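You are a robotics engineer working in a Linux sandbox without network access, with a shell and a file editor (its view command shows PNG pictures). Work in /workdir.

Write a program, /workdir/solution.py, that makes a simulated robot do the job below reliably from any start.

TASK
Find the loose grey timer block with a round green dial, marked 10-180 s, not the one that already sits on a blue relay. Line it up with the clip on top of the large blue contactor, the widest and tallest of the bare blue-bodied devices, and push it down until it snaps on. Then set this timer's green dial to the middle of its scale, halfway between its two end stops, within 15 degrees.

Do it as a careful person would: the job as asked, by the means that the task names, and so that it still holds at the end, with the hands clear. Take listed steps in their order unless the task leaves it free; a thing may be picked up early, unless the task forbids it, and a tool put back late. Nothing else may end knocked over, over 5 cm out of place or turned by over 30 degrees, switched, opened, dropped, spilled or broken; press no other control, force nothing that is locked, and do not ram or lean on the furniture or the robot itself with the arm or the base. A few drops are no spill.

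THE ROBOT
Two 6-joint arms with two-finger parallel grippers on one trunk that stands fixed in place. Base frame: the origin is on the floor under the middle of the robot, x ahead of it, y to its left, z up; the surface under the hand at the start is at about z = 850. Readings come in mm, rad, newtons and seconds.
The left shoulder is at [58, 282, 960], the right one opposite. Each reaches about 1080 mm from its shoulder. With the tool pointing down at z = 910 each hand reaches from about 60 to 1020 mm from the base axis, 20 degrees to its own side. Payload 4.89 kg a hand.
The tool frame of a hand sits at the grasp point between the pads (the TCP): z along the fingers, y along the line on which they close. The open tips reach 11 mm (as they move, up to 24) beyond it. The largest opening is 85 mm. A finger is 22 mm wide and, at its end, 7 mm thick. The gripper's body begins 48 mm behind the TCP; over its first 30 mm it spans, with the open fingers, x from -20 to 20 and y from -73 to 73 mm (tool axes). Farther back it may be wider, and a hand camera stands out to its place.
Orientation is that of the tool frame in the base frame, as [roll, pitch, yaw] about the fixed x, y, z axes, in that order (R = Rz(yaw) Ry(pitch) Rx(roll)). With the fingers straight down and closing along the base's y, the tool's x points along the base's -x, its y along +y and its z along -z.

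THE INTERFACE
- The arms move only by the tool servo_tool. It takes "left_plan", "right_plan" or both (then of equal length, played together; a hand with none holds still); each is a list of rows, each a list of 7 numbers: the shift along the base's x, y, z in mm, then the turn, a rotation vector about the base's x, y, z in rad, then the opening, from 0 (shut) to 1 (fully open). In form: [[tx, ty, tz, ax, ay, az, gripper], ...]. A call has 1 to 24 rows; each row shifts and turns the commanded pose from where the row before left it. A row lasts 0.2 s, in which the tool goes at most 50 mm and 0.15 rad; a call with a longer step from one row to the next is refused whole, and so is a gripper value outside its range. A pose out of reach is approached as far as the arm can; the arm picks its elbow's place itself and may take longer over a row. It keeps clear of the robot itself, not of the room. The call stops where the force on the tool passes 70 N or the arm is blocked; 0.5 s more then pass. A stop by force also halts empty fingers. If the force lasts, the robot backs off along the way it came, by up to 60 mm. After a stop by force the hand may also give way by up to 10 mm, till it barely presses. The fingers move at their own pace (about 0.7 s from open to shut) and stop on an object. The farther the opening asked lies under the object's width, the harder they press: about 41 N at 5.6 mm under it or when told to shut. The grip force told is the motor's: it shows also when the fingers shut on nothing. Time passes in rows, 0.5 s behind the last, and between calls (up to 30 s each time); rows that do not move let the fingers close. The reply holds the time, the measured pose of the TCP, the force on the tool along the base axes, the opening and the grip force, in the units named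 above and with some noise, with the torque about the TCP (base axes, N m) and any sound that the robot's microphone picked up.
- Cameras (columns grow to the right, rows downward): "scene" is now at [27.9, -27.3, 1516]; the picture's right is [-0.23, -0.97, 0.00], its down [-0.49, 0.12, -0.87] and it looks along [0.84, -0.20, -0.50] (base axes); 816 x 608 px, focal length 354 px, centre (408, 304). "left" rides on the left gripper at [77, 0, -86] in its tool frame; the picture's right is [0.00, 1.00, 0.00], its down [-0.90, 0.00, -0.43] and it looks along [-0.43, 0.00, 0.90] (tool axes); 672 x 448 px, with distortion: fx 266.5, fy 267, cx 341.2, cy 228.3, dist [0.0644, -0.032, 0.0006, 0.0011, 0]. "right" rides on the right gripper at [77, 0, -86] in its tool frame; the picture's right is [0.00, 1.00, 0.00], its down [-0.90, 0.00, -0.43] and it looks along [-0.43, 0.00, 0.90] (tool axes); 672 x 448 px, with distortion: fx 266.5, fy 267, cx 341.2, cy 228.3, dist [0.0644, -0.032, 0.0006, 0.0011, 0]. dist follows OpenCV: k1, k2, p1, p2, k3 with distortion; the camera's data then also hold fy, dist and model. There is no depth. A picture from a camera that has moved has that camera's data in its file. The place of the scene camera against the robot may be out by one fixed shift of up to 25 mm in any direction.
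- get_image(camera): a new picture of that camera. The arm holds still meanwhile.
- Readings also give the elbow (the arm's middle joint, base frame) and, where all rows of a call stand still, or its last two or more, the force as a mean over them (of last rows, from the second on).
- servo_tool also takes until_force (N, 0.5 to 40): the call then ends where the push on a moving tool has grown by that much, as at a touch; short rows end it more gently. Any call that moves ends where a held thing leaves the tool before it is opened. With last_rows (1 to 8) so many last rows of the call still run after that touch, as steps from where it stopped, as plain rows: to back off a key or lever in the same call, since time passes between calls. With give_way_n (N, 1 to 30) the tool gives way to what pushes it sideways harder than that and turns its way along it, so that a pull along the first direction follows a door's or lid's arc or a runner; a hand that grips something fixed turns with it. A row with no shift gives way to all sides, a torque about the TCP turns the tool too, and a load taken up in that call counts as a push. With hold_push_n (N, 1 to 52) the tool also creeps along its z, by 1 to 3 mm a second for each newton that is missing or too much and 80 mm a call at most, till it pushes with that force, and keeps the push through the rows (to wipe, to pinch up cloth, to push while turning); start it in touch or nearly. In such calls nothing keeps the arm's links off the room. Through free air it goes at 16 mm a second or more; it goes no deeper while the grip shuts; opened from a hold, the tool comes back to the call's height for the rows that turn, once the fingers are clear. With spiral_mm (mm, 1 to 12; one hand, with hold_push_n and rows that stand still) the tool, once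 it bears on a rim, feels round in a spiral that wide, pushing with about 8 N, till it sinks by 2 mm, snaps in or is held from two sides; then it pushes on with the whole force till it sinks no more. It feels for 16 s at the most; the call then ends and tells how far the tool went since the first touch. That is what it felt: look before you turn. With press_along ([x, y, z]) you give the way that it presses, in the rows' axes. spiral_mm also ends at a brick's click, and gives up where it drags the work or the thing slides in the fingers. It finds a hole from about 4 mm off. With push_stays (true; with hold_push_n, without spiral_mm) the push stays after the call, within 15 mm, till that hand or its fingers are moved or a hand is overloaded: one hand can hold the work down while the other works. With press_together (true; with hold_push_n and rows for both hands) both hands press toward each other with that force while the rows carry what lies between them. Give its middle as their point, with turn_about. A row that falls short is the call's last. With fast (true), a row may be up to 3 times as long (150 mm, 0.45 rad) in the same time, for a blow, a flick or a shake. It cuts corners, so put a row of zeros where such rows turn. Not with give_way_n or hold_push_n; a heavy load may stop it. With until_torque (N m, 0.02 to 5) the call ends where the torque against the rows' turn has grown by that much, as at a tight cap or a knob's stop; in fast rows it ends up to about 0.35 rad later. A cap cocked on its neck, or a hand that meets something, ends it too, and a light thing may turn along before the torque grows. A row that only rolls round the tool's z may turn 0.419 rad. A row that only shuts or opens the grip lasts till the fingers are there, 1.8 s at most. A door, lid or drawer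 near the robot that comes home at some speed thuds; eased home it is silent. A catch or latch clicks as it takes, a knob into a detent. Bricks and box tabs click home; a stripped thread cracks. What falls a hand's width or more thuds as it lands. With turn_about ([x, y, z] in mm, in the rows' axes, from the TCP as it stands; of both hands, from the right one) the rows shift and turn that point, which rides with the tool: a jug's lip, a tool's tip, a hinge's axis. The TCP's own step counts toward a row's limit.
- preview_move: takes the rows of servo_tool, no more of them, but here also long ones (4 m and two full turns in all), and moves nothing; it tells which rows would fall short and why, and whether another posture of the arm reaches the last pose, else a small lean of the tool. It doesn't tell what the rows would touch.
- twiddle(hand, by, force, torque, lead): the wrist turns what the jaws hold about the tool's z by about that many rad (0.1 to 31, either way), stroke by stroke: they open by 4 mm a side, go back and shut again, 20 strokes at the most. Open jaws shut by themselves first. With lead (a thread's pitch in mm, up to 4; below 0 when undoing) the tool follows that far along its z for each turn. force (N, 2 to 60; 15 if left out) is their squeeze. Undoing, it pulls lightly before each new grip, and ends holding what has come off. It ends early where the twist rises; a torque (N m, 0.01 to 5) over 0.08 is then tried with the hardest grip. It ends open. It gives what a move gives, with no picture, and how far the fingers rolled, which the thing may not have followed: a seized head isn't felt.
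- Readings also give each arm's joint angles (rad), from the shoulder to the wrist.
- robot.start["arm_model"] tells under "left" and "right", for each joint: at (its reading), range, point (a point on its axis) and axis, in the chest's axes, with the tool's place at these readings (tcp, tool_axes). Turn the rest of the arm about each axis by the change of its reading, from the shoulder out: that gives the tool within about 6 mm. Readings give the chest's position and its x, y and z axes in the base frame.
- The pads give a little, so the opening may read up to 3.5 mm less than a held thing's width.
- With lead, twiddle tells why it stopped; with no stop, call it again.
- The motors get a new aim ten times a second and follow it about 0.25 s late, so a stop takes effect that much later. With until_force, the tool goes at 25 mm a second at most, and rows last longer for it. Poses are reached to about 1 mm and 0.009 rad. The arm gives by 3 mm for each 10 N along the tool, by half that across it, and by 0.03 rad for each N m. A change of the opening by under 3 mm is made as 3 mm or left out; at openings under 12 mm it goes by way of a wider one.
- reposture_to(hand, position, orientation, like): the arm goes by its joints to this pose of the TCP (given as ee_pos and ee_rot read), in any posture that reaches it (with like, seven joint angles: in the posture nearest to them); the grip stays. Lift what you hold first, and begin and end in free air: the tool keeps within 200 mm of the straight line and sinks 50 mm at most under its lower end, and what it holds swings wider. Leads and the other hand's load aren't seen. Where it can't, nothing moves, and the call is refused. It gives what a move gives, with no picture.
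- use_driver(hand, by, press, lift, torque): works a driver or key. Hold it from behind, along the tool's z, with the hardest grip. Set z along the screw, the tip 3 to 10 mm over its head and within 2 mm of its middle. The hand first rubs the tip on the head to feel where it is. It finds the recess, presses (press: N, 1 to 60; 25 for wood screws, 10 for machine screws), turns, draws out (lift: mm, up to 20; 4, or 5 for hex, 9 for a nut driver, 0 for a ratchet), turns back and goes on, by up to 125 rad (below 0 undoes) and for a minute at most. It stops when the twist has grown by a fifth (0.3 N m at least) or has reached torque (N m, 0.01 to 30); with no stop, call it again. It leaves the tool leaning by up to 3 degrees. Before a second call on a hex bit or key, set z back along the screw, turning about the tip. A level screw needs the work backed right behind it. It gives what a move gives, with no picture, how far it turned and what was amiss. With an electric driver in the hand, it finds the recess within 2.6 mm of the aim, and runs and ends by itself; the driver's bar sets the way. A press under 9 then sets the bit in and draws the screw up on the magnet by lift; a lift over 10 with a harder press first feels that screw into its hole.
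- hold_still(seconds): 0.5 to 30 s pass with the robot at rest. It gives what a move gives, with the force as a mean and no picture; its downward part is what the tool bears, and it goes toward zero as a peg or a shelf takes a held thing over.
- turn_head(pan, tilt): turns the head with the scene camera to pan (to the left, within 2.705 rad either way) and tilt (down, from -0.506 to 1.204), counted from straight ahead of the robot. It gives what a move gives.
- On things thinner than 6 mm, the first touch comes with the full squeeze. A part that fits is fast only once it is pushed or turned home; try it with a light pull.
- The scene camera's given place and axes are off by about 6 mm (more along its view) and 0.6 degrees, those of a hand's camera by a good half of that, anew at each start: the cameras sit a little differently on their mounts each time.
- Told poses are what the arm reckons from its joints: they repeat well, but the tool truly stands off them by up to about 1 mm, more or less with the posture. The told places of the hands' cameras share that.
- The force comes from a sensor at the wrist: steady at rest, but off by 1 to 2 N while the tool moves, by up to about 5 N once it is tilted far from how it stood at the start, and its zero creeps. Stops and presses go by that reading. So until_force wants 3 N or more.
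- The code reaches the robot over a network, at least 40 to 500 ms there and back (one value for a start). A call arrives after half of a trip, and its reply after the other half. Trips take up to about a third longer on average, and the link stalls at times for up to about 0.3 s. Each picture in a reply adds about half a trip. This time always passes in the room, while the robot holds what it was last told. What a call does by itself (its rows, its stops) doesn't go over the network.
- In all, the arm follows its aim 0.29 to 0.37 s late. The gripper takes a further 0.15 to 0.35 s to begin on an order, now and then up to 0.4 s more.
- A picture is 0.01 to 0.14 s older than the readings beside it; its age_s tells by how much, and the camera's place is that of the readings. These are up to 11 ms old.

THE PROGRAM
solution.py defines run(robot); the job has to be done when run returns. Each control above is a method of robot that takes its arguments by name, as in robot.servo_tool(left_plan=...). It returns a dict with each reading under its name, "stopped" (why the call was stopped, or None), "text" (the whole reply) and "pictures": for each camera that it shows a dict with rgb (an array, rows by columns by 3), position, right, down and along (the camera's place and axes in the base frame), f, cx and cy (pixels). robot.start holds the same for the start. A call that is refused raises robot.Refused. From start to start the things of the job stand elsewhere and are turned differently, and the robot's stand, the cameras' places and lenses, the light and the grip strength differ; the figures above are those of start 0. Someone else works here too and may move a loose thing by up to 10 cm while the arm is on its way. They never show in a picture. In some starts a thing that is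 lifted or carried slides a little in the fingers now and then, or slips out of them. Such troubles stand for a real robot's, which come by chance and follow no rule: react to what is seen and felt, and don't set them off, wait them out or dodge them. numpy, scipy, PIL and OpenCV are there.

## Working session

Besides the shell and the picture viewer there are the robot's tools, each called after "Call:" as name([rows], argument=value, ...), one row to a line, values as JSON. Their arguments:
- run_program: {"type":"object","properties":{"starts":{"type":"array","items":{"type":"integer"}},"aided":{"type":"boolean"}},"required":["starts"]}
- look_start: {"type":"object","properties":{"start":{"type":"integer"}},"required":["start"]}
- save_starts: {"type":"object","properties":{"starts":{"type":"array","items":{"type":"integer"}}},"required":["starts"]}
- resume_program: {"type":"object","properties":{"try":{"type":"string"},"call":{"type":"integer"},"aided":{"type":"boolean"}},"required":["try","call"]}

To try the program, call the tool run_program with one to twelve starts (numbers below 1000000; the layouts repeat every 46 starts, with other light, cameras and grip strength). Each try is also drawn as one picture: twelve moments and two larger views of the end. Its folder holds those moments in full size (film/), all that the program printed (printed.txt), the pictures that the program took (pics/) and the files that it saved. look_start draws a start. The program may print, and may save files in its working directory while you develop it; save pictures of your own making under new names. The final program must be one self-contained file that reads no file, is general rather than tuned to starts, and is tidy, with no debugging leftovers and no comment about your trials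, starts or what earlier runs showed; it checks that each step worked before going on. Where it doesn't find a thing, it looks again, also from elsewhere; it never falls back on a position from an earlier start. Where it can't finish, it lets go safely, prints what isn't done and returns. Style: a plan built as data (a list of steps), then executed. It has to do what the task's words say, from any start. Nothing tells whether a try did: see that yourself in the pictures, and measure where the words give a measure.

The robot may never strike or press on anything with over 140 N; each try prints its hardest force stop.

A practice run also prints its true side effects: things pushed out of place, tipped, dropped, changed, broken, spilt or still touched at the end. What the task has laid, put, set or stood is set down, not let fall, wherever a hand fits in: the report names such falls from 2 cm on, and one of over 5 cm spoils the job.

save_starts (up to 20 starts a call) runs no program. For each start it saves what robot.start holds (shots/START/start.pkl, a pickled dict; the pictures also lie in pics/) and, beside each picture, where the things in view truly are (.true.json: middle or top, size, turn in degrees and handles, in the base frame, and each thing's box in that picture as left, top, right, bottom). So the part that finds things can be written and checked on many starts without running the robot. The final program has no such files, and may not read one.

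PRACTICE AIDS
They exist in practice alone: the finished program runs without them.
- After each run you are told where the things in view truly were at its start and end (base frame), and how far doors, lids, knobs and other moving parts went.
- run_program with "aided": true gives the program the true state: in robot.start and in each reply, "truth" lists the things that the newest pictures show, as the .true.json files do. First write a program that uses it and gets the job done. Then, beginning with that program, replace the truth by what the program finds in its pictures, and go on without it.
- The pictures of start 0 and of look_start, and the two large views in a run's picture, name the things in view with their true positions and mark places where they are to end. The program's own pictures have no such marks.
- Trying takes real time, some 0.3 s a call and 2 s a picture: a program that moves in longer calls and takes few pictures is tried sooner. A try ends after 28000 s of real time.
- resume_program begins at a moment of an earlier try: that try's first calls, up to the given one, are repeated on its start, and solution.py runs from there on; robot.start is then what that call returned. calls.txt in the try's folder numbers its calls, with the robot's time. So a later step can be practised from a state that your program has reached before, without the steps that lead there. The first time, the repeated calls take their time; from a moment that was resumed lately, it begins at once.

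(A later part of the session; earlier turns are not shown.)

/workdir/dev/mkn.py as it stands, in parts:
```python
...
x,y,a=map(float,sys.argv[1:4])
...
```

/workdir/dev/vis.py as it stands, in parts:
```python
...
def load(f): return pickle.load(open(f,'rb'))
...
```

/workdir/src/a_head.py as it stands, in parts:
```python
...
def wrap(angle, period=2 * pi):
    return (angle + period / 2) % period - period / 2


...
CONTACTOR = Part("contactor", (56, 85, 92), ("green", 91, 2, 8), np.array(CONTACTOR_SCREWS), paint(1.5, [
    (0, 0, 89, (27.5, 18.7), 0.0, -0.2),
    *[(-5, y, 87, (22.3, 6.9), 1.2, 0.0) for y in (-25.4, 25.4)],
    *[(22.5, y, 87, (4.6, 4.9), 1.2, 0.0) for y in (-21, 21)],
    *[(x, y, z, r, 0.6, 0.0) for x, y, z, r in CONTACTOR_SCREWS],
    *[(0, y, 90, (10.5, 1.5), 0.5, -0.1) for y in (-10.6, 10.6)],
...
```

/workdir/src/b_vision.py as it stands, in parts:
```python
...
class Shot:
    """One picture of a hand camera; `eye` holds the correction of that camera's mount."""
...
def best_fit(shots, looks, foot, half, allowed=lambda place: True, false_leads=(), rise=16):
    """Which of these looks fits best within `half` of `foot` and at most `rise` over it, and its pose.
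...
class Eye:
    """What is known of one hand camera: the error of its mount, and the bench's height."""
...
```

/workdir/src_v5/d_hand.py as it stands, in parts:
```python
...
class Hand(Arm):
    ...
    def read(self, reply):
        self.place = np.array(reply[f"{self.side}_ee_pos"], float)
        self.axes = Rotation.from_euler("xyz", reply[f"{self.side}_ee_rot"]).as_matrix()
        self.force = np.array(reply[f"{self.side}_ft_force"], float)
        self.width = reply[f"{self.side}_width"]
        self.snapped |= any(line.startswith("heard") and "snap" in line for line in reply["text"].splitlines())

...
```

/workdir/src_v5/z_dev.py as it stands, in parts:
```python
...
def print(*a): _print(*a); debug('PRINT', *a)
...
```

```bash
cd /workdir; cat src/e_job.py
```

```text
# ----------------------------------------------------------------- the steps

SURVEY = [((770, -110), (770, 10)), ((690, -50), (690, 70)), ((830, -200), (830, -80)), ((790, 90), (790, 190))]


# How the timer sits in the jaws: its place in the tool's axes, its yaw counted from the
# hand's heading, and the hand's tilt at which it is level.
Hold = namedtuple("Hold", "place yaw tilt")


class Job:
    """The steps of the job and what is known so far."""

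    def __init__(self, robot):
        self.hands = [Hand(robot, "right"), Hand(robot, "left")]
        self.hand = self.hands[0]
        self.poses = {}                 # of the two parts, by name
        self.nudged = np.zeros(5)
        self.surveys = 0
        self.false_leads = []
        self.untouched = {}             # the surveys' pictures from before the timer was handled
        self.newcomer = None            # where something has come to lie since then
        self.move = None
        self.held = None
        self.handled = False
        self.seated = False

    # ---- looking

    def standing(self):
        return [(part, self.poses[part.name]) for part in (TIMER, CONTACTOR)]

    def use(self, hand):
        """Work with this hand from now on; the other one waits out of the way."""
        self.hand = hand
        for other in self.hands:
            if other is not hand:
                other.park()

    def view(self, part, roll, tilt, distance, slant):
        """A picture of the part's top from as near to the wished view as can be."""
        hand = self.hand
        top = self.poses[part.name][:3] + part.size[2] * UP
        pose = best_view(hand, top, roll, radians(tilt), distance, radians(slant), self.standing())
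        if pose is None:
            raise Setback(f"no free view of the {part.name}")
        hand.opening = 85
        hand.fly(pose)
        return hand.look()

    def update(self, part, shot, half=120):
        """Measure a part that stands about where it was.  How far it lies from there, or None."""
        seen = sight(shot, part, self.foot(part), half)
        return seen and self.note(seen)

    def foot(self, part):
        height = self.hand.eye.bench + SEAT * (self.seated and part is TIMER)
        return np.array([*self.poses[part.name][:2], height])

    def note(self, seen):
        part, before = seen.part, self.poses[seen.part.name]
        pose = seen.at_height(self.foot(part)[2])
        pose[3] = before[3] + wrap(pose[3] - before[3], pi if part is TIMER else 2 * pi)
        self.poses[part.name] = pose
        return np.hypot(*(pose - before)[:2]) + 40 * abs(pose - before)[3]

    def within(self, aside, place, contactor):
        """Whether a place is clear of the contactor and no farther than this from the lane's middle."""
        return abs(place[1] - self.hand.home[1]) < aside and gap(place[None], CONTACTOR, contactor) > 12

    def stray(self, looks, shots, foot, half, contactor):
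        """The look and pose of a timer that may have fallen: in the lane, or where something is new."""
        def allowed(place):
            new = self.newcomer and math.dist(place[:2], self.newcomer[1][:2]) < 50
            return self.within(STRAY if new else LANE, place, contactor)

        return best_fit(shots, looks, foot, half, allowed, self.false_leads, rise=35)

    def doubt(self, part):
        """A close look does not bear out the survey: the next one is taken from elsewhere."""
        self.surveys += 1
        self.false_leads.append(self.poses[part.name][:2])
        return Setback(f"the {part.name} does not show from close by")

    def roll(self, inward=0):
        """An angle of the last joint this many degrees short of its nearer limit."""
        return math.copysign(ROLL_LIMIT - radians(inward), self.hand.posture(self.hand.aim)[1])

    def calibrate(self):
        """Learn how the working hand's camera sits, from several views of the two parts."""
        eye = self.hand.eye
        groups = {part.name: [] for part in (TIMER, CONTACTOR)}
        views = [(CONTACTOR, self.roll(5), 45, 170, 30), (CONTACTOR, self.roll(45), 35, 215, 25),
                 (TIMER, self.roll(75), 25, 175, 15), (TIMER, self.roll(5), 55, 165, 25),
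                 (TIMER, self.roll(5), 25, 150, 0)]
        for wanted, *view in views:
            shot = self.view(wanted, *view)
            for part, pose in self.standing():
                near = np.linalg.norm(shot.place - pose[:3] - part.size[2] * UP) < 240
                seen = (near or part is wanted) and sight(shot, part, self.foot(part), 120)
                if not seen or len(seen.numbers) < 0.8 * len(part.screws):
                    continue
                group = groups[part.name]
                if group and np.hypot(*(seen.pose - group[0].pose)[:2]) > 18:
                    group.clear()
                group.append(seen.like(group[0]) if group and part is TIMER else seen)
                self.note(seen)
        rarer = min((TIMER, CONTACTOR), key=lambda part: len(groups[part.name]))
        if not groups[rarer.name] or sum(map(len, groups.values())) < 4:
            raise self.doubt(rarer)
        if not eye.calibrate(list(groups.values())):
            raise Setback("the close views do not agree")
        for group in groups.values():
            self.note(group[-1])

    # ---- steps

    def find(self):
        """The timer that stands on the bench itself, and the tallest bare contactor."""
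        self.use(self.hands[0])
        hand = self.hand
        contactor = timer = None
        for _ in SURVEY:
            stations = SURVEY[self.surveys % len(SURVEY)]
            shots = []
            for station in stations:
                hand.opening = 85
                hand.fly(hand.raised(pose_of([*station, BENCH + 260], radians(-15), radians(35))))
                shots.append(hand.look())
            middle = np.array([*np.mean(stations, axis=0) + [130, 0], hand.eye.bench])
            contactor = contactor or best_fit(shots, [CONTACTOR], middle, 300)
            if not self.handled:
                self.untouched[stations] = shots
                timer = timer or best_fit(shots, [TIMER], middle, 300, false_leads=self.false_leads)
            elif contactor:
                if stations in self.untouched:
                    self.newcomer = next(((JUMBLED, pose_of(place, 0))
                                          for place in newcomers(self.untouched[stations], shots, middle, 300)
                                          if self.within(STRAY, place, contactor[1])), None)
                timer = self.stray([TIMER, *FALLEN], shots, middle, 300, contactor[1]) or self.newcomer
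            if contactor and timer:
                self.poses = {part.name: pose for part, pose in (contactor, timer)}
                for arm in self.hands:
                    if not self.handled:
                        arm.home = np.array([*self.poses["timer"][:2], BENCH])
                return
            self.surveys += 1
        raise Setback("the timer or the contactor is not in sight")

    def stand_up(self):
        """A timer that has slipped out of the jaws may have fallen over, or stand askew on something."""
        if not self.handled:
            return
        for _ in range(6):
            shots = [self.view(TIMER, self.roll(inward), 25, 170, slant) for inward, slant in ((5, 0), (75, 20))]
            search = shots, self.foot(TIMER), 70, self.poses["contactor"]
            fallen = self.stray(FALLEN, *search)
            square = any(self.update(TIMER, shot, 70) is not None for shot in (shots[:1] if fallen else shots))
            found = (TIMER, self.poses["timer"]) if square else fallen or self.stray([TIMER], *search) or self.newcomer
            if not found or math.dist(found[1][:2], search[1][:2]) > 100:
                raise self.doubt(TIMER)
            look, pose = found
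            pose[2] = self.hand.eye.bench
            for arm in self.hands:
                arm.glimpse = pose[:3] + 12 * lies(look) * level(pose[3]), shots
            if square:
                return
            scene = self.hands, look, pose, self.poses["contactor"]
            self.put_right(among(look, FALLEN) and tipping(*scene) or laying(*scene))
        raise Setback("the timer will not stand")

    def put_right(self, move):
        """Take a timer that lies or stands amiss, and set it down as the move says.
        Fingers that come down on something low beside it close from there."""
        debug('fallen', move and (move.arm.side, move.take[:3], np.degrees(move.take[3:]), move.leave[:3], np.degrees(move.leave[3:])))
        if move is None:
            raise Setback("the hand has no room at the timer")
        self.use(move.arm)
        hand = self.hand
        lift = lift_for(move, self.poses["contactor"])
        hand.opening = WIDE
        hand.fly(moved(move.take, 100 * UP))
        if hand.feel(move.take, step=5, force=6):
            hand.move(moved(move.take, (hand.aim[2] + 4 - move.take[2]) * UP))
        short = hand.aim[2] - move.take[2]
        debug('short', short)
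        if short > 34:
            for arm in self.hands:
                arm.balks.append(move.take)
            raise Setback("something is in the way of the hand")
        hand.jaws(0)
        self.handled, self.newcomer = True, None
        debug('fallen grip', hand.width)
        if hand.width < 30:
            raise Setback("the timer is not in the jaws")
        hand.move(moved(hand.aim, lift * UP), step=10)
        hand.move(moved(move.leave, (short + lift) * UP), step=15)
        hand.move(moved(move.leave, (short + 25) * UP), step=10)
        self.let_go(WIDE)
        self.poses["timer"] = pose_of([*move.leave[:2], hand.eye.bench], 0)

    def measure(self):
        """Both parts' exact poses, and which end of the timer bears the index mark."""
        if not self.hand.eye.calibrated:
            self.calibrate()
        for inward in (5, 40, 75):
            shot = self.view(TIMER, self.roll(inward), 25, 150, 0)
            if self.update(TIMER, shot) is not None:
                self.poses["timer"], clearness = index_side(shot, self.poses["timer"])
                if clearness > 0.12:
                    break
        else:
            raise self.doubt(TIMER)
        if self.update(CONTACTOR, self.view(CONTACTOR, self.roll(5), 45, 180, 30)) is None:
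            raise self.doubt(CONTACTOR)

    def arrange(self):
        """Turn the timer, or if need be the contactor, until one arm can do the carry."""
        for _ in range(8):
            timer, contactor = self.poses["timer"], self.poses["contactor"]
            move = self.move = next_move(self.hands, timer, contactor, self.nudged)
            if move is None:
                if not placings(self.hands, contactor):
                    raise Setback("the contactor is out of reach")
                self.put_right(laying(self.hands, TIMER, timer, contactor))
                self.measure()
                continue
            self.use(move.arm)
            if not self.hand.eye.calibrated:
                self.hand.fly(self.hand.raised(move.take))
                self.calibrate()
            elif move.kind == "timer":
                self.turn_timer(move)
            elif move.kind == "contactor":
                self.slide_contactor(move)
            else:
                return
        raise Setback("the parts will not come into reach")

    def take_timer(self, move):
        """Close the jaws on the timer, after a last look from just above it."""
        hand = self.hand
        quarter = pi / 2 * round((move.take[3] - self.poses["timer"][3]) / (pi / 2))
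        for _ in range(3):
            timer = self.poses["timer"]
            grasp = hand.wound(grasp_pose(timer, timer[3] + quarter, move.take[4]))
            if not hand.reachable(grasp, 4):
                raise Setback("the timer has been moved")
            hand.opening = width_across(timer, grasp[3]) + 12
            hand.fly(moved(grasp, (BENCH + 100 + corner(grasp[4])[1] - grasp[2]) * UP))
            off = self.update(TIMER, hand.look())
            if off is None or off > 15:
                raise Setback("the timer has been moved")
            if off < 6:
                break
        timer = self.poses["timer"]
        grasp = hand.wound(grasp_pose(timer, timer[3] + quarter, move.take[4]))
        hand.move(pose_of([*grasp[:2], hand.aim[2]], *grasp[3:]))
        hand.reach_down(grasp)
        hand.jaws(0)
        self.handled, self.newcomer = True, None
        self.hold(timer)
        if abs(hand.width - width_across(timer, grasp[3])) > 3:
            raise Setback("the timer is not square in the jaws")

    def hold(self, timer):
        hand = self.hand
        now = hand.pose()
        self.held = Hold(hand.axes.T @ (timer[:3] - hand.place), timer[3] - now[3], now[4] - timer[4])

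    def held_pose(self):
        """Where the held timer should be, going by the last measurement."""
        hand = self.hand
        return pose_of(hand.place + hand.axes @ self.held.place, hand.pose()[3] + self.held.yaw)

    def check_grip(self):
        if self.hand.width < 38:
            self.held = None
            raise Setback("the timer has slipped out of the jaws")

    def see_held(self, shot):
        """Measure how the timer sits in the jaws now.  Gives its pitch."""
        self.check_grip()
        timer = sight_held(shot, self.held_pose(), self.hand.axes[:, 1])
        if timer is None:
            raise Setback("the timer has slid in the jaws")
        self.hold(timer)
        return timer[4]

    def let_go(self, opening):
        """Set what is held down on what is under it, open and rise."""
        hand = self.hand
        hand.feel(pose_of([*hand.aim[:2], hand.eye.bench + 15], *hand.aim[3:]), step=2.5)
        if self.held is not None:
            self.poses["timer"], self.held = self.held_pose(), None
        hand.jaws(min(85, opening))
        hand.move(moved(hand.aim, 45 * UP), step=15)

    def turn_timer(self, move):
        hand = self.hand
        self.take_timer(move)
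        hand.move(moved(hand.aim, 4 * UP))
        hand.trace(hand.arc(self.poses["timer"][:3], move.leave[3] - move.take[3]))
        self.check_grip()
        self.let_go(hand.width + 12)
        if self.update(TIMER, hand.look()) is None:
            raise Setback("the timer does not show after its turn")

    def slide_contactor(self, move):
        hand = self.hand
        planned = self.poses["contactor"]
        hand.opening = 85
        hand.fly(moved(move.take, 25 * UP))
        off = self.update(CONTACTOR, hand.look())
        if off is None or off > 8:
            raise Setback("the contactor has been moved")
        start = self.poses["contactor"]
        take, leave = (shifted(pose, planned, start) for pose in (move.take, move.leave))
        hand.move(moved(take, 25 * UP))
        hand.reach_down(take)
        hand.jaws(0)
        if hand.width < 50:
            raise Setback("the contactor is not in the jaws")
        self.poses["contactor"] = shifted(start, take, leave)
        self.nudged += self.poses["contactor"] - start
        hand.move(leave, step=4, turn=0.03)
        hand.jaws(85)
        hand.move(moved(hand.aim, 25 * UP))
        if self.update(CONTACTOR, self.view(CONTACTOR, self.roll(5), 45, 180, 30)) is None:
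            raise Setback("the contactor does not show after its turn")

    def pick_up(self):
        """Lift the timer till it will pass over the contactor, however it has come to sit in the jaws."""
        hand = self.hand
        self.take_timer(self.move)
        hand.move(moved(hand.aim, (SEAT + HOVER) * UP), step=10)
        pitch = self.see_held(hand.look())
        low = hand.eye.bench + SEAT + HOVER - self.held_pose()[2] + 25 * abs(sin(pitch))
        if low > 3:
            hand.move(moved(hand.aim, low * UP), step=10)

    def line_up(self):
        """Look at the held timer and the contactor together: the hand's pose that seats it."""
        hand = self.hand
        settled = False
        for _ in range(6):
            seated = self.seating()
            if not (can_seat(hand, seated, 3) and hand.direct(hand.aim, look_pose(seated))):
                raise Setback("the clip is out of this grasp's reach")
            if settled:
                return seated
            hand.move(look_pose(seated), step=25)
            shot = hand.look()
            pitch = self.see_held(shot)
            off = self.update(CONTACTOR, shot)
            if off is None:
                raise Setback("the contactor is not where it was")
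            settled = off < 12 and abs(pitch) < radians(5)
        raise Setback("the parts do not stay in place")

    def seating(self):
        """The hand's pose that has the held timer level on the contactor's clip."""
        contactor, planned = self.poses["contactor"], self.move.leave[3]
        pose = pose_of([0, 0, 0], planned + wrap(contactor[3] - self.held.yaw - planned, pi), self.held.tilt)
        return moved(pose, contactor[:3] + SEAT * UP - tool_axes(pose) @ self.held.place)

    def push_home(self, seated, force):
        """Push the timer straight down; where it lands on the clip's rim, feel round for the way in.
        True if it is heard to snap, or holds to a light pull."""
        hand = self.hand
        hand.snapped = False
        free = hand.rest()
        self.check_grip()
        if not hand.feel(moved(seated, -8 * UP), step=1.5) and not hand.snapped:
            return False
        debug('touch', hand.place - seated[:3], hand.force - free, hand.snapped)
        if not hand.snapped:
            hand.press(force, spiral_mm=3)
            debug('spiral', hand.place - seated[:3], hand.force - free, hand.snapped)
        if not hand.snapped and force > 20:
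            hand.press(force)
            debug('push', hand.place - seated[:3], hand.force - free, hand.snapped)
        hand.ease(free)
        if hand.snapped:
            return True
        home = hand.aim
        hand.move(moved(home, 5 * UP), step=2)
        fast = (free - hand.rest())[2] > 2.5
        debug('pull', hand.force - free)
        if fast:
            hand.move(home, step=2)
        return fast

    def snap_on(self):
        hand = self.hand
        for force in (15, 15, 25, 35, 46):
            seated = self.line_up()
            hand.move(moved(seated, HOVER * UP), step=25)
            if not hand.feel(moved(seated, 9 * UP), step=5, force=8):
                hand.trim()
                if self.push_home(seated, force):
                    self.seated = True
                    self.poses["timer"], self.held = self.held_pose(), None
                    hand.jaws(hand.width + 12)
                    hand.move(moved(hand.aim, 20 * UP), step=10)
                    return
            hand.move(moved(seated, HOVER * UP), step=15)
        raise Setback("the timer does not snap on")

    def dial_error(self):
        """How far the dial has yet to be turned, from a fresh picture."""
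        hand = self.hand
        for view in (None, (self.roll(5), 35, 150, 10), (self.roll(40), 45, 170, 25)):
            shot = self.view(TIMER, *view) if view else hand.look()
            if self.update(TIMER, shot) is not None:
                turn, score = read_dial(shot, self.poses["timer"])
                debug('dial', np.degrees(turn), score, np.degrees(self.poses["timer"][3]))
                if score > 0.55:
                    return turn
        raise Setback("the dial cannot be read")

    def set_dial(self):
        """Turn the dial in strokes, pressing down so that the contactor stays put."""
        higher = 0
        for _ in range(20):
            turn = self.dial_error()
            if abs(turn) <= radians(4):
                return
            dial = self.poses["timer"][:3] + 49.5 * UP
            for hand in sorted(self.hands, key=lambda hand: hand is not self.hand):
                stroke = dial_stroke(hand, dial, turn, hand.aim[3])
                if stroke:
                    break
            else:
                raise Setback("the dial is out of reach")
            self.use(hand)
            tilt, start, end = stroke
            hand.opening = 48
            hand.fly(moved(dial_pose(dial, start, tilt), 20 * UP))
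            off = self.update(TIMER, hand.look(), 40)
            if off is None or off > 10:
                continue
            dial = self.poses["timer"][:3] + (49.5 + higher) * UP
            grip = dial_pose(dial, start, tilt)
            hand.move(moved(grip, 10 * UP))
            hand.trim()
            if hand.feel(grip, step=2):
                hand.move(moved(hand.aim, 1.5 * UP))
            hand.jaws(0)
            debug('grip', hand.width, hand.place - grip[:3], np.degrees(stroke))
            if 30 < hand.width < 39:
                hand.move(moved(hand.aim, -14 * UP), step=3)
                hand.follow(hand.arc(dial, end - start))
                debug('turned', hand.place - swung(grip, dial, end - start)[:3], hand.force, _R.last[hand.side + '_ft_torque'][2])
                hand.move(moved(hand.aim, 14 * UP), step=5)
            else:
                higher += math.copysign(1.5, hand.width - 34)
            hand.jaws(48)
            hand.move(moved(hand.aim, 20 * UP), step=10)
        raise Setback("the dial does not reach mid-scale")

    def withdraw(self):
        for hand in self.hands:
            hand.move(hand.raised(hand.aim))

    def make_safe(self):
        """After a setback: put down what is held, open, and get clear."""
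        hand = self.hand
        hand.rest()
        if hand.opening == 0 and hand.width > 30:
            if self.held is not None and self.held_pose()[2] > hand.eye.bench + 30:
                if math.dist(hand.aim[:2], self.move.take[:2]) > 25:
                    hand.move(hand.raised(hand.aim), step=15)
                    hand.move(hand.raised(self.move.take), step=25)
                hand.move(moved(self.move.take, 60 * UP), step=15)
            self.let_go(hand.width + 12)
        self.held = None
        hand.jaws(max(hand.opening, 60))
        hand.move(hand.raised(hand.aim))


# Each step: what it does, how, the step to go back to if it does not work out, and how often it may be tried so.
Step = namedtuple("Step", "text action back_to tries")
PLAN = [
    Step("find the timer and the contactor", Job.find, Job.find, 4),
    Step("stand the timer up if it has fallen", Job.stand_up, Job.find, 20),
    Step("measure both from close by", Job.measure, Job.find, 8),
    Step("bring them within one arm's reach", Job.arrange, Job.find, 8),
    Step("pick up the timer", Job.pick_up, Job.find, 12),
    Step("snap it onto the contactor", Job.snap_on, Job.find, 12),
    Step("set the dial to mid-scale", Job.set_dial, Job.set_dial, 6),
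    Step("take the hands away", Job.withdraw, Job.withdraw, 2),
]


def run(robot):
    job = Job(robot)
    actions = [step.action for step in PLAN]
    setbacks = Counter()
    index = 0
    while index < len(PLAN):
        step = PLAN[index]
        try:
            step.action(job)
            debug('done', step.text)
            index += 1
        except (Setback, robot.Refused) as trouble:
            print(f"Could not {step.text}: {trouble}.")
            try:
                job.make_safe()
            except (Setback, robot.Refused) as more:
                print(f"Could not get clear: {more}.")
            setbacks[step] += 1
            if setbacks[step] >= step.tries:
                print("Not done: " + "; ".join(step.text for step in PLAN[index:]) + ".")
                return
            index = actions.index(step.back_to)
    print("The timer is on the contactor and its dial is at mid-scale.")
```

```bash
cd /workdir; cat src/b_vision.py; cat src/z_dev.py; cat dev/t5.py; cat /tmp/sub.py; cat dev/sum.py
```

```text
# -------------------------------------------------------------------- vision

class Shot:
    """One picture of a hand camera; `eye` holds the correction of that camera's mount."""

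    def __init__(self, picture, eye):
        log = self.log = np.log(picture["rgb"].astype(np.float32) + 20)
        self.light = log.mean(axis=2)
        green = cv2.GaussianBlur(log[..., 1] - np.maximum(log[..., 0], log[..., 2]), (0, 0), 0.8)
        green -= np.median(green)
        self.green = green.clip(-0.07, 0.3)
        self.mild_green = np.minimum(green, 1.2 - 2.5 * green).clip(-0.07, 0.3)
        glare = cv2.morphologyEx(np.float32(picture["rgb"][..., 1] > 245), cv2.MORPH_CLOSE, np.ones((3, 3)))
        self.pale_green = np.maximum(self.mild_green, cv2.GaussianBlur(0.27 * glare - 0.07, (0, 0), 0.8))
        blue = cv2.GaussianBlur(log[..., 2] - log[..., 0], (0, 0), 2.5)
        self.blue = 0.2 * (blue - np.median(blue)).clip(0.1, 0.5)
        self.axes = np.array([picture["right"], picture["down"], picture["along"]], float)
        self.place = np.array(picture["position"], float)
        self.focal = np.array([picture["f"], picture.get("fy", picture["f"])])
        self.middle = np.array([picture["cx"], picture["cy"]])
        self.dist = picture.get("dist", [0] * 5)
        self.eye = eye

    @cached_property
    def bare(self):
        """Where the bare bench shows: wide, even and of the commonest light colour."""
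        log = cv2.GaussianBlur(self.log, (0, 0), 1.8)
        light = log.mean(axis=2)
        tint, bright = log - light[..., None], light > np.median(light)
        edges = cv2.morphologyEx(light, cv2.MORPH_GRADIENT, np.ones((5, 5)))
        mask = ((abs(tint - np.median(tint[bright], axis=0)).max(axis=2) < 0.08)
                & (abs(light - np.median(light[bright]) + 0.15) < 0.4) & (edges < 2.6 * np.median(edges[bright])))
        mask = cv2.morphologyEx(cv2.medianBlur(np.uint8(mask), 5), cv2.MORPH_OPEN, np.ones((9, 9)))
        _, labels, stats, _ = cv2.connectedComponentsWithStats(mask)
        return np.float32(mask & (stats[labels, cv2.CC_STAT_AREA] > 20000))

    def project(self, points, fix=None):
        fix = self.eye.fix if fix is None else fix
        q = ((points - self.place) @ self.axes.T - fix[:3]) @ spin(fix[3:]).T
        depth = np.maximum(q[..., 2], 1e-3)
        x, y = q[..., 0] / depth, q[..., 1] / depth
        k1, k2, p1, p2, k3 = self.dist
        r2 = np.minimum(x * x + y * y, 2.5)
        k = 1 + r2 * (k1 + r2 * (k2 + r2 * k3))
        bent = [x * k + 2 * p1 * x * y + p2 * (r2 + 2 * x * x),
                y * k + 2 * p2 * x * y + p1 * (r2 + 2 * y * y)]
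        return np.stack(bent, axis=-1) * self.focal + self.middle

    def sample(self, layers, points):
        """The layers' values where a 2-d array of points falls in the picture."""
        pixels = np.clip(self.project(points), -9, 9999).astype(np.float32)
        return [cv2.remap(layer, pixels, None, cv2.INTER_CUBIC, borderValue=float(layer.mean()))
                for layer in layers]

    def top_view(self, layer, centre, half, cell):
        """A level square round `centre`, seen from straight above; rows run along y."""
        steps = np.arange(-round(half / cell), round(half / cell) + 1) * cell
        x, y = np.meshgrid(steps, steps)
        return self.sample([layer], centre + np.dstack([x, y, 0 * x]))[0]

    def likeness(self, part, poses):
        """For each pose, the correlation of the picture with the part's painted face standing so."""
        face = part.face
        points = np.array([placed(face[:, :3], pose) for pose in poses])
        light, green = self.sample([self.light, getattr(self, part.green)], points)
        seen = np.hstack([centred(light), 5 * centred(green)])
        painted = np.hstack([centred(face[:, 3]), 5 * centred(face[:, 4])])
        return correlation(seen, painted)


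def centred(values):
    return values - values.mean(axis=-1, keepdims=True)


def correlation(rows, pattern):
    return rows @ pattern / (np.linalg.norm(rows, axis=1) * np.linalg.norm(pattern) + 1e-6)


def peaks(score, cell, foot, half, least):
    """The places within `half` of `foot` where a top view's score peaks over `least`, highest first."""
    rows, cols = np.nonzero((score == cv2.dilate(score, np.ones((13, 13)))) & (score > least))
    shifts = cell * np.column_stack([cols, rows]) - cell * (len(score) // 2)
    order = [i for i in np.argsort(-score[rows, cols]) if abs(shifts[i]).max() <= half]
    return [foot + [*shifts[i], 0] for i in order[:30]]


def spots(shots, part, foot, half):
    """Where the part would stand for each patch of its colour and size, clearest first."""
    colour, height, inner, outer = part.spot
    cell = 1.5
    view = np.min([shot.top_view(getattr(shot, colour), foot + height * UP, half + 2 * outer, cell)
                   for shot in shots], axis=0)
    wide, too_wide = (cv2.morphologyEx(view, cv2.MORPH_OPEN, cv2.getStructuringElement(
        cv2.MORPH_ELLIPSE, (2 * round(radius / cell) + 1,) * 2)) for radius in (inner, outer))
    return peaks(cv2.GaussianBlur(wide - too_wide, (0, 0), (3 + inner / 2) / cell), cell, foot, half, 0.02)


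def newcomers(before, shots, foot, half):
    """Where things of the timer's size lie that the same views did not show before, clearest
    first.  Only changes of hue count, so shadows do not."""
    cell = 1.5
    square = foot + 40 * UP, half + 40, cell
    changes = []
    for old, new in zip(before, shots):
        change = cv2.GaussianBlur(new.top_view(new.log, *square) - old.top_view(old.log, *square), (0, 0), 1.5)
        hue = np.ptp(change - np.median(change, axis=(0, 1)), axis=2)
        changes.append((10 * hue - 0.3).clip(0, 1) * (1 - new.top_view(new.bare, *square)))
    return peaks(cv2.GaussianBlur(np.min(changes, axis=0), (0, 0), 18 / cell), cell, foot, half, 0.35)


def match_face(shots, part, foot):
    """Climb from `foot` to the pose where the part's face fits the pictures best."""
    def best_of(poses):
        scores = np.mean([shot.likeness(part, poses) for shot in shots], axis=0)
        return scores.max(), poses[scores.argmax()]

    asides = (0, -11, 11) if part.screws is None else (0,)      # the catch splits a fallen timer's blue in two
    score, pose = best_of([pose_of(foot + aside * level(yaw + pi / 2), yaw)
                           for yaw, aside in product(np.radians(np.arange(0, 360, 10)), asides)])
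    sight = np.mean([shot.place for shot in shots], axis=0) - foot - part.size[2] * UP
    steps = np.array([[1, 0, 0, 0, 0], [0, 1, 0, 0, 0], [0, 0, 0, 0.04, 0],
                      [*(2.5 * sight / np.linalg.norm(sight)), 0, 0]])
    for size in (2, 1, 0.5):
        for _ in range(14):
            before = score
            score, pose = best_of([pose, *(pose + size * steps), *(pose - size * steps)])
            if score <= before:
                break
    return score, pose


def best_fit(shots, looks, foot, half, allowed=lambda place: True, false_leads=(), rise=16):
    """Which of these looks fits best within `half` of `foot` and at most `rise` over it, and its pose.
    A place counts for less each time that it has proved a false lead."""
    fits = []
    for part in looks:
        for spot in filter(allowed, spots(shots, part, foot, half)):
            score, pose = match_face(shots, part, spot)
            height = pose[2] - foot[2]
            if score > part.mark and -16 < height < rise and allowed(pose[:3]):
                tried = sum(math.dist(pose[:2], lead) < 25 for lead in false_leads)
                fits.append((score - part.mark - abs(height) / 100 - 0.15 * tried, part, pose))
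    return max(fits, key=lambda fit: fit[0])[1:] if fits else None


def band(cell, inner, outer, reach):
    """A soft-edged ring that sums to one, in a square of half width `reach`."""
    steps = np.arange(-int(reach / cell), int(reach / cell) + 1) * cell
    r = np.hypot(*np.meshgrid(steps, steps))
    ring = np.clip((r - inner) / cell + 0.5, 0, 1) * np.clip((outer - r) / cell + 0.5, 0, 1)
    return (ring / ring.sum()).astype(np.float32)


def ring_scores(light, cell, radius):
    """How much each place looks like a dark ring with light inside and outside of it."""
    inside, dark, outside = (band(cell, a * radius, b * radius, 1.35 * radius)
                             for a, b in ((0.4, 0.72), (0.72, 1), (1, 1.35)))
    return cv2.filter2D(light, -1, 0.3 * inside - dark + 0.7 * outside)


def summit(before, at, after):
    return 0.5 * (before - after) / min(before - 2 * at + after, -1e-9)


def find_screws(shot, part, foot, patterns, within):
    """Lay these patterns of the part's screws over the picture, `within` so far of `foot`.
    Gives the best pattern's number, and the numbers and pixels of the screws that show."""
    cell, near = 0.25, 5
    slack = round(within / cell)
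    centre = foot + part.screws[0, 2] * UP
    light = shot.top_view(shot.light, centre, abs(np.array(patterns)).max() + within + 6, cell)
    rings = {radius: ring_scores(light, cell, radius) for radius in set(part.screws[:, 3])}
    rings = [rings[radius] for radius in part.screws[:, 3]]
    loose = [np.sqrt(cv2.dilate(ring, np.ones((3, 3))).clip(0)) for ring in rings]
    mid = len(light) // 2

    def around(layer, i, j, reach):
        return layer[j - reach:j + reach + 1, i - reach:i + reach + 1]

    def lay(which):
        cells = np.rint(patterns[which] / cell).astype(int) + mid
        total = sum(around(layer, *ij, slack) for layer, ij in zip(loose, cells)) / len(cells)
        return total.max(), which, cells + np.unravel_index(total.argmax(), total.shape)[::-1] - slack

    score, which, cells = max(map(lay, range(len(patterns))), key=lambda fit: fit[0])
    numbers, points = [], []
    for number, (i, j) in enumerate(cells):
        patch = around(rings[number], i, j, near)
        v, u = np.unravel_index(patch.argmax(), patch.shape)
        if 0 < min(u, v) and max(u, v) < 2 * near and patch[v, u] > max(0.04, 0.3 * score ** 2):
            offset = [i + u + summit(*patch[v, u - 1:u + 2]), j + v + summit(*patch[v - 1:v + 2, u])]
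            numbers.append(number)
            points.append(centre + [*(np.array(offset) - near - mid) * cell, 0])
    return which, numbers, shot.project(np.reshape(points, (-1, 3)))


class Sighting(namedtuple("Sighting", "shot part numbers pixels pose")):
    """The screws of a part in one picture, and the pose that they give."""

    def misses(self, pose, fix=None):
        """How far, in pixels, the screws lie from where this pose would put them.  Blur
        spreads the pattern a little, so its middle counts for more than its size."""
        points = placed(self.part.screws[self.numbers, :3], pose)
        miss = self.shot.project(points, fix) - self.pixels
        return np.r_[2 * miss.mean(axis=0), 0.4 * (miss - miss.mean(axis=0)).ravel()]

    def doubt(self):
        """The pattern's misfit, plus something for each screw that does not show."""
        return abs(self.misses(self.pose)[2:]).mean() + 0.25 * (1 - len(self.numbers) / len(self.part.screws))

    def like(self, other):
        """A timer's screws look the same after a half turn: number them as `other` does."""
        if abs(wrap(self.pose[3] - other.pose[3])) < pi / 2:
            return self
        return self._replace(numbers=[3 - number for number in self.numbers], pose=self.pose + [0, 0, 0, pi, 0])

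    def at_height(self, z):
        """The part's pose, given the height of its underside."""
        fit = least_squares(lambda q: self.misses([*q[:2], z, q[2], 0]), self.pose[[0, 1, 3]])
        return pose_of([*fit.x[:2], z], fit.x[2])


def fit_screws(shot, part, pose):
    """The sighting whose yaw is within an eighth of a turn of this pose's, if its screws show."""
    pose = pose.copy()
    for turns, scales in ((np.arange(-45, 45, 1.5), np.arange(0.91, 1.1, 0.03)), ([-1, 0, 1], [1])):
        ways = list(product(pose[3] + np.radians(turns), scales))
        patterns = [scale * part.screws[:, :2] @ spin(UP, yaw)[:2, :2].T for yaw, scale in ways]
        which, numbers, pixels = find_screws(shot, part, pose[:3], patterns, 3)
        pose[3] = ways[which][0]
        if len(numbers) < 0.75 * len(part.screws):
            return None
        seen = Sighting(shot, part, numbers, pixels, pose)
        pose[:4] = least_squares(lambda q: seen.misses([*q, 0]), pose[:4]).x
    return seen


def sight(shot, part, foot, half):
    """The part within `half` of `foot`, if the picture shows it well enough to measure."""
    fits = [match_face([shot], part, spot) for spot in spots([shot], part, foot, half)]
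    for score, pose in sorted(fits, key=lambda fit: -fit[0]):
        if score > 0.4 and abs(pose[2] - foot[2]) < 20:
            ways = [fit_screws(shot, part, pose + [0, 0, 0, turn, 0]) for turn in (0, part.near_twin)]
            seen = min(filter(None, ways), key=Sighting.doubt, default=None)
            if seen and seen.doubt() < 0.1 and abs(seen.pose[2] - foot[2]) < 12:
                return seen
    return None


def sight_held(shot, expected, axis):
    """The pose of the timer in the jaws, if it shows.  It may have slid from where it is
    expected, and pitched about `axis`, the line between the pads."""
    def screws_at(pose):
        return placed(TIMER.screws[:, :3], pose, axis)

    def misses(pose, numbers, pixels):
        aside = (pose - expected)[:3] @ axis
        return np.r_[(shot.project(screws_at(pose)[numbers]) - pixels).ravel() / 0.3,
                     aside / 2, (pose[3] - expected[3]) / 0.02, math.asinh(pose[4] / 0.02)]

    fits = []
    for down in (0, 7, 14, 21, -7):
        foot = expected[:3] - down * UP
        sight_line = foot + TIMER.screws[0, 2] * UP - shot.place
        patterns = []
        for pitch, scale in product(np.radians(range(-24, 25, 2)), (0.97, 1, 1.03)):
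            rays = centred(screws_at(pose_of(foot, expected[3], pitch)).T).T + sight_line
            patterns.append(scale * centred((rays[:, :2] * sight_line[2] / rays[:, 2:]).T).T)
        _, numbers, pixels = find_screws(shot, TIMER, foot, patterns, 10)
        if len(numbers) >= 3:
            fit = least_squares(misses, pose_of(foot, expected[3]), x_scale=[1, 1, 1, 0.02, 0.02],
                                args=(numbers, pixels))
            fits.append((fit.cost + 8 * (4 - len(numbers)), Sighting(shot, TIMER, numbers, pixels, fit.x)))
    cost, seen = min(fits, key=lambda fit: fit[0], default=(np.inf, None))
    debug('held cost', cost, len(fits), seen and seen.pose[2] - expected[2], seen and math.degrees(seen.pose[4]))
    if cost > 25 or read_dial(shot, seen.pose, axis)[1] < 0.4:
        return None
    slid = abs(seen.pose[4]) > radians(1.5) or abs(seen.pose[2] - expected[2]) > 2.5
    return seen.pose if slid else seen.at_height(expected[2])


class Eye:
    """What is known of one hand camera: the error of its mount, and the bench's height."""

    def __init__(self):
        self.fix = np.zeros(6)
        self.bench = BENCH
        self.calibrated = False

    def calibrate(self, groups):
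        """Make the sightings agree; each group shows one part at rest from several sides."""
        def misses(q):
            poses = [[x, y, q[6], yaw, 0] for x, y, yaw in q[7:].reshape(-1, 3)]
            return np.concatenate(
                [seen.misses(pose, q[:6]) / 0.5 for group, pose in zip(groups, poses) for seen in group]
                + [q[:3] / 4, q[3:6] / 0.006, [(q[6] - BENCH) / 2]])

        first = np.r_[self.fix, self.bench, np.ravel([group[0].pose[[0, 1, 3]] for group in groups])]
        fit = least_squares(misses, first, loss="soft_l1", x_scale="jac")
        self.error = np.sqrt(np.mean(fit.fun[:-7] ** 2))
        if self.error < 1:
            self.fix, self.bench, self.calibrated = fit.x[:6], fit.x[6], True
        return self.calibrated


def index_side(shot, pose):
    """The timer's pose with its index mark at +y, and how clear that choice is."""
    turns = [pose, pose + [0, 0, 0, pi, 0]]
    line = INDEX[:, 3] == 0
    light, = shot.sample([shot.light], np.array([placed(INDEX[:, :3], turn) for turn in turns]))
    left, right = (light[:, ~line & (side * INDEX[:, 0] > 0)].mean(axis=1) for side in (-1, 1))
    depth = np.minimum(left, right) - light[:, line].mean(axis=1)
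    return turns[depth.argmax()], abs(depth[0] - depth[1])


def read_dial(shot, pose, axis=0 * UP):
    """How far the dial has yet to be turned (counter-clockwise from above), and how well
    its print was recognised.  Only thin dark strokes count, so shadows do not."""
    cell, half = 0.25, 72
    x, y = np.meshgrid(*[np.arange(-half, half + 1) * cell] * 2)
    light, = shot.sample([shot.light], placed(np.dstack([x, y, 0 * x + TIMER.size[2]]), pose, axis))
    ink = cv2.GaussianBlur(cv2.morphologyEx(light, cv2.MORPH_BLACKHAT, np.ones((15, 15))), (0, 0), 2.5)
    ways = list(product((-0.8, 0, 0.8), (-0.8, 0, 0.8), np.radians(range(-180, 180, 2))))
    points = np.array([placed(LEGEND[:, :3], [x, y, 0, MID_SCALE - turn, 0]) for x, y, turn in ways])
    seen = cv2.remap(ink, np.float32(points[..., :2] / cell + half), None, cv2.INTER_LINEAR)
    scores = correlation(centred(seen), centred(-LEGEND[:, 3]))
    return ways[scores.argmax()][2], scores.max()




# ---------------- DEV ONLY
import pickle, time
np.set_printoptions(precision=1, suppress=True, linewidth=200)
_log = None; _R = None
def debug(*a):
    _log.write(f"[{_R.t:.0f}s c{_R.n}] " + ' '.join(f'{x:.2f}' if isinstance(x, float) else str(x) for x in a) + '\n'); _log.flush()
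class _Spy:
    def __init__(s, robot): s.r = robot; s.start = robot.start; s.Refused = robot.Refused; s.t = 0; s.n = 0; s.truth = {}; s.last = robot.start; s.said = ''
    def servo_tool(s, **k):
        r = s.r.servo_tool(**k); s.t = r['t']; s.n += 1; s.last = r
        if r['stopped'] and 'as was asked' not in r['stopped']: debug('STOP', r['stopped'][:90], np.array(r[_J.hand.side+'_ee_pos']))
        for l in r['text'].split('\n'):
            if l.startswith('heard'): debug(l)
        return r
    def get_image(s, camera):
        r = s.r.get_image(camera=camera); s.n += 1
        T = {}
        for t in r.get('truth') or []: T.setdefault(t['name'], t)
        s.truth.update(T)
        pickle.dump({'pic': r['pictures'][camera], 'truth': r.get('truth'), 'last': {k: v for k, v in s.last.items() if k not in ('pictures', 'truth')}, 'fix': _J.hand.eye.fix, 'bench': _J.hand.eye.bench}, open(f'p{s.n:03d}.pkl', 'wb'))
        o = ''
        for n in ('pneumatic timer', 'large contactor'):
            if n in T: o += f" {n[:5]} {T[n]['centre']} y{T[n]['yaw']} t{T[n]['tilt']}"
        for n in ('10-180 s delay dial', 'timer release catch'):
            if n in T: o += f" {n[-5:]} {T[n]['now']}"
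        if o and o != s.said: debug('  truth' + o.replace('.0', '')); s.said = o
        return r
_J = None
def _wrapm(name, after):
    f = getattr(Job, name)
    def g(self, *a, **k):
        r = f(self, *a, **k); after(self, a, r); return r
    setattr(Job, name, g)
_P = lambda p: f'{p[:3]} y{math.degrees(wrap(p[3])):.1f}'
_wrapm('update', lambda j, a, r: debug(' see', a[0].name, 'NONE' if r is None else _P(j.poses[a[0].name]) + f' off {r:.1f}'))
_wrapm('calibrate', lambda j, a, r: debug(' calib', j.hand.side, j.hand.eye.error, j.hand.eye.fix[:3], np.degrees(j.hand.eye.fix[3:]), j.hand.eye.bench))
_wrapm('take_timer', lambda j, a, r: debug(' took', j.hand.width, j.held.place))
_wrapm('line_up', lambda j, a, r: debug(' held', j.held.place, math.degrees(wrap(j.held.yaw)), _P(j.held_pose()), 'tilt %.1f>%.1f' % (math.degrees(j.hand.pose()[4]), math.degrees(r[4]))))
_nm = next_move
def next_move(*a):
    m = _nm(*a); debug(' plan', m and f'{m.kind} {m.arm.side} tilt {math.degrees(m.take[4]):.0f} {math.degrees(m.take[3]):.0f}>{math.degrees(m.leave[3]):.0f}'); return m
_run = run; _init = Job.__init__; _print = print
def print(*a): _print(*a); debug('PRINT', *a)
def _i(self, robot):
    global _J; _J = self; _init(self, robot)
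Job.__init__ = _i
def run(robot):
    global _log, _R
    _log = open('log.txt', 'w'); _R = _Spy(robot); _run(_R)
import sys,time; sys.path.insert(0,'/workdir/dev')
from layouts import LAY
exec(''.join(open('/workdir/src/%s.py'%n).read() for n in('a_head','b_vision','c_plan')))
D=lambda a:round(math.degrees(wrap(a)))
def mkarms(T):
    A=[Arm('right'),Arm('left')]
    for a in A: a.home=T[:3].copy()
    return A
def sim(T,C,A=None):
    o=''; N=np.zeros(5); T=T.copy(); C=C.copy(); A=A or mkarms(T)
    for i in range(6):
        m=next_move(A,T,C,N)
        if m is None: return o+' NONE'
        P=C if m.kind=='contactor' else T
        o+=f' {"C" if m.kind=="contactor" else ""}{m.arm.side[0]}{"XY"[int(on_ends(P,m.take[3]))]}{D(m.take[4])} {D(m.take[3])}>{D(m.leave[3])}'
        if m.kind=='seat':
            st=dial_stroke(m.arm,C[:3]+139.5*UP,pi/2,m.leave[3])
            return o+f' m{m.arm.posture(m.leave)[0]:.0f} d{st and D(st[2]-st[1])}'
        d=m.leave[3]-m.take[3]; new=m.leave[:3]+spin(UP,d)@(P[:3]-m.take[:3])
        if P is C: N+=pose_of(new-C[:3],d); o+=f'({np.linalg.norm(new-C[:3]):.0f}mm)'
        P[:3]=new; P[3]+=d; o+=','
    return o+' LOOP'
def lay(s):
    c,y,d=LAY[s]; return pose_of([d[0],d[1],850],-pi/2),pose_of([c[0],c[1],850],radians(y))
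if __name__=='__main__':
  for s in map(int,sys.argv[1:] or LAY): print(f'{s}:'+sim(*lay(s)),end=' | ' if s%3<2 else '\n')
def sub(p,*pairs):
    p='/workdir/src/'+p; s=open(p).read()
    for old,new in pairs:
        assert old in s,(p,old)
        s=s.replace(old,new)
    open(p,'w').write(s)
def between(p,a,b,new):
    p='/workdir/src/'+p; s=open(p).read(); i=s.index(a); j=s.index(b,i)
    open(p,'w').write(s[:i]+new+s[j:])
import sys,re,glob
for d in sorted(glob.glob(f'/workdir/runs/{sys.argv[1]}*')):
    print('==',d.split('/')[-1]); pat=sys.argv[2] if len(sys.argv)>2 else 'plan|PRINT|STOP|heard|push|held|calib|NONE'
    for l in open(d+'/log.txt'):
        if re.search(pat,l): print(re.sub(r' +',' ',l.rstrip())[:170])
```

```bash
cd /workdir; cat dev/t6.py; cp -r src src_v6; ls runs | tail -30; python3 dev/sum.py 038_start201 'plan|PRINT|STOP|truth|see contactor' | head -40
```

```text
import sys; sys.argv=sys.argv[:1]+sys.argv[1:]
from t5 import *
import random
random.seed(int(sys.argv[1])); n=0; bad=[]; nud=0
while n<int(sys.argv[2]):
    s=random.randrange(46); T,C=lay(s); r=random.uniform(50,100); a=random.uniform(0,2*pi); C[:3]+=r*level(a)
    dx,dy=(C-T)[:2]
    # keep off other things (rough)
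    ok=np.hypot(dx,dy)>75 and dx>-95 and dy>(-100 if dx<60 else -130) and dx<340
    for (x,y,rr) in((-11,154,85),(-82,141,60),(195,102,55),(253,109,70),(328,111,60),(183,154,65),(82,238,80),(191,252,85),(-57,200,80)):
        ok&=np.hypot(dx-x,dy-y)>rr
    if not ok: continue
    n+=1; o=sim(T,C); nud+='C' in o
    if 'NONE' in o or 'LOOP' in o or 'dNone' in o: print(s,C[:2].round(),D(C[3]),(round(dx),round(dy)),o,flush=True)
print(n,'nudged',nud)
030_start97
030_start98
031_start120
032_start6
033_start6
034_start110
034_start141
034_start150
034_start163
034_start172
034_start181
035_start163
036_start163
037_start6
038_start200
038_start201
038_start202
038_start203
038_start204
038_start205
038_start206
038_start207
038_start208
038_start209
039_start200
040_start200
041_start200
042_start200
043_start200
044_start200
== 038_start201
[9s c4] truth pneum [830, -70, 875] y-90 t0 large [1038, -56, 896] y162 t0 dial -90 catch -0
[54s c33] see contactor [1037.8 -58.7 850.6] y162.2 off 0.1
[54s c33] plan contactor right tilt 58 52>28
[74s c40] see contactor [1037.9 -58.6 850.6] y162.1 off 0.2
[91s c50] truth pneum [830, -70, 875] y-90 t0 large [1040, -54, 896] y133 t0 dial -90 catch -0
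[91s c50] see contactor [1039.2 -57. 850.6] y132.5 off 6.0
[91s c50] plan timer right tilt 15 90>120
[114s c63] truth pneum [830, -69, 875] y-60 t0 large [1040, -54, 896] y133 t0 dial -90 catch -0
[114s c63] plan seat right tilt 55 29>43
[134s c72] truth pneum [831, -69, 992] y-61 t0 large [1040, -54, 896] y133 t0 dial -90 catch -0
[137s c74] truth pneum [966, -124, 992] y-47 t0 large [1040, -54, 896] y133 t0 dial -90 catch -0
[137s c74] see contactor [1039.6 -57.2 850.6] y132.5 off 0.4
[152s c83] truth pneum [1040, -56, 965] y-47 t0 large [1041, -55, 896] y133 t0 dial -90 catch -0
[172s c97] truth pneum [1040, -55, 965] y-47 t0 large [1041, -54, 896] y133 t0 dial -65 catch -0
[193s c111] truth pneum [1040, -55, 965] y-47 t0 large [1041, -54, 896] y133 t0 dial -39.6 catch -0
[213s c125] truth pneum [1040, -55, 965] y-47 t0 large [1041, -54, 896] y133 t0 dial -13.7 catch -0
[232s c139] truth pneum [1039, -55, 965] y-48 t0 large [1041, -54, 896] y132 t0 dial -0.2 catch -0
[235s c141] PRINT The timer is on the contactor and its dial is at mid-scale.
```

```bash
cd /workdir; cat > /tmp/w.py <<'E'
import glob,re,math
# worker moves: first jump of the contactor's true place in each aided log
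for d in sorted(glob.glob('/workdir/runs/*start*')):
    try: L=open(d+'/log.txt').read().split('\n')
    except: continue
    prev=None; done=None; slid=False
    for l in L:
        if 'done find' in l and done is None: done=l.split(']')[0]
        if 'plan contactor' in l: slid=True
        m=re.search(r'large \[([-\d.]+), ([-\d.]+), [-\d.]+\] y([-\d.]+)',l)
        if m:
            p=tuple(map(float,m.groups()))
            if prev and math.dist(p[:2],prev[:2])>20 and not slid:
                print(d.split('/')[-1],done,l.split(']')[0],prev,'d',round(p[0]-prev[0]),round(p[1]-prev[1]),round(p[2]-prev[2])); break
            prev=p
E
python3 /tmp/w.py | awk '!s[substr($1,5)]++'
```

```text
013_start2 [11s c6 [16s c9 (1017.0, -77.0, 85.0) d -58 -16 -2
015_start43 [10s c6 [15s c9 (1032.0, -32.0, -101.0) d -58 15 2
019_start20 [12s c6 [18s c9 (966.0, -132.0, 93.0) d 25 76 0
020_start40 [11s c6 [16s c9 (1034.0, -44.0, -53.0) d 34 -40 0
021_start10 [11s c6 [16s c9 (1041.0, -77.0, 151.0) d -78 9 -1
021_start18 [10s c6 [16s c9 (870.0, -63.0, -32.0) d -3 -77 0
025_start11 [11s c6 [18s c9 (874.0, -64.0, 47.0) d -13 -57 -1
025_start12 [10s c6 [17s c9 (879.0, 29.0, -11.0) d -42 14 2
025_start13 [12s c6 [19s c9 (1023.0, -82.0, 89.0) d -84 -31 -2
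025_start23 [10s c6 [17s c9 (918.0, 95.0, 81.0) d 35 -48 1
025_start33 [11s c6 [19s c9 (929.0, -65.0, 14.0) d 3 57 -2
025_start8 [10s c6 [17s c9 (855.0, 59.0, 98.0) d 51 18 0
028_start31 [11s c6 [19s c9 (973.0, 46.0, -32.0) d 10 -52 -2
028_start32 [11s c6 [18s c9 (1014.0, -106.0, -47.0) d 37 -43 -1
029_start37 [11s c6 [18s c9 (924.0, -57.0, 120.0) d 27 -57 0
029_start39 [11s c6 [18s c9 (968.0, -108.0, 158.0) d -63 57 -1
029_start42 [10s c6 [17s c9 (981.0, -80.0, -124.0) d -34 -47 0
029_start86 [11s c6 [18s c9 (1034.0, -44.0, -53.0) d -59 48 0
030_start132 [11s c6 [19s c9 (1034.0, -44.0, -53.0) d -67 37 -1
030_start96 [12s c6 [18s c9 (921.0, -42.0, -141.0) d -15 -77 2
030_start97 [10s c6 [17s c9 (913.0, -47.0, 103.0) d -57 7 0
034_start181 [13s c6 [21s c9 (1032.0, -32.0, -101.0) d -46 41 -1
038_start200 [12s c6 [20s c9 (966.0, -117.0, 3.0) d 84 -11 1
038_start206 [11s c6 [19s c9 (963.0, -7.0, -31.0) d -64 47 0
```

```bash
cd /workdir; cat dev/base2.py; cat > /tmp/o.py <<'E'
import sys,glob,pickle
exec(open('/workdir/dev/base2.py').read())
out=[]
for d in sorted(glob.glob('/workdir/runs/03[048]_*')+glob.glob('/workdir/runs/029_*')):
    ps=sorted(glob.glob(d+'/p*.pkl'))
    P=[pickle.load(open(p,'rb')) for p in ps[:2]]
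    T=[t for t in P[0]['truth'] if t['name']=='large contactor']
    if not T: continue
    T=T[0]; r=[]
    for cal in (0,1):
        eye=Eye()
        if cal:
            q=pickle.load(open(ps[8],'rb')); eye.fix,eye.bench=q['fix'],q['bench']
        shots=[Shot(p['pic'],eye) for p in P]
        f=best_fit(shots,[CONTACTOR],np.array([900,-50,eye.bench]),300)
        r+= [np.nan]*4 if not f else [*(f[1][:2]-T['centre'][:2]),f[1][2]-850,math.degrees(wrap(f[1][3]-radians(T['yaw'])))]
    out.append(r)
out=np.array(out); np.set_printoptions(precision=1,suppress=True)
print(len(out),np.nanmean(out,0),np.nanstd(out,0),np.nanmax(abs(out),0),np.isnan(out).sum(0))
E
time python3 /tmp/o.py
```

```text
import sys; sys.path.insert(0,'/workdir/dev')
import pickle, numpy as np, math, glob
def debug(*a): pass
exec(''.join(open(f'/workdir/src/{n}.py').read() for n in ('a_head','b_vision','c_plan')))
np.set_printoptions(precision=2,suppress=True,linewidth=200)
def shot_of(f):
    d=pickle.load(open(f,'rb')); e=Eye(); e.fix=d.get('fix',e.fix); e.bench=d.get('bench',850.)
    T={}
    for t in d.get('truth') or []: T.setdefault(t['name'],t)
    return Shot(d['pic'],e),T,d
35 [ 0.2  0.3 -1.5  0.2  0.   0.2 -0.2  0.1] [2.7 2.5 4.2 0.5 1.3 1.4 1.6 0.5] [ 8.3  5.5 11.3  1.3  4.5  3.5  6.6  1.3] [0 0 0 0 0 0 0 0]
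real	2m26.390s
user	2m24.409s
sys	0m0.328s
```

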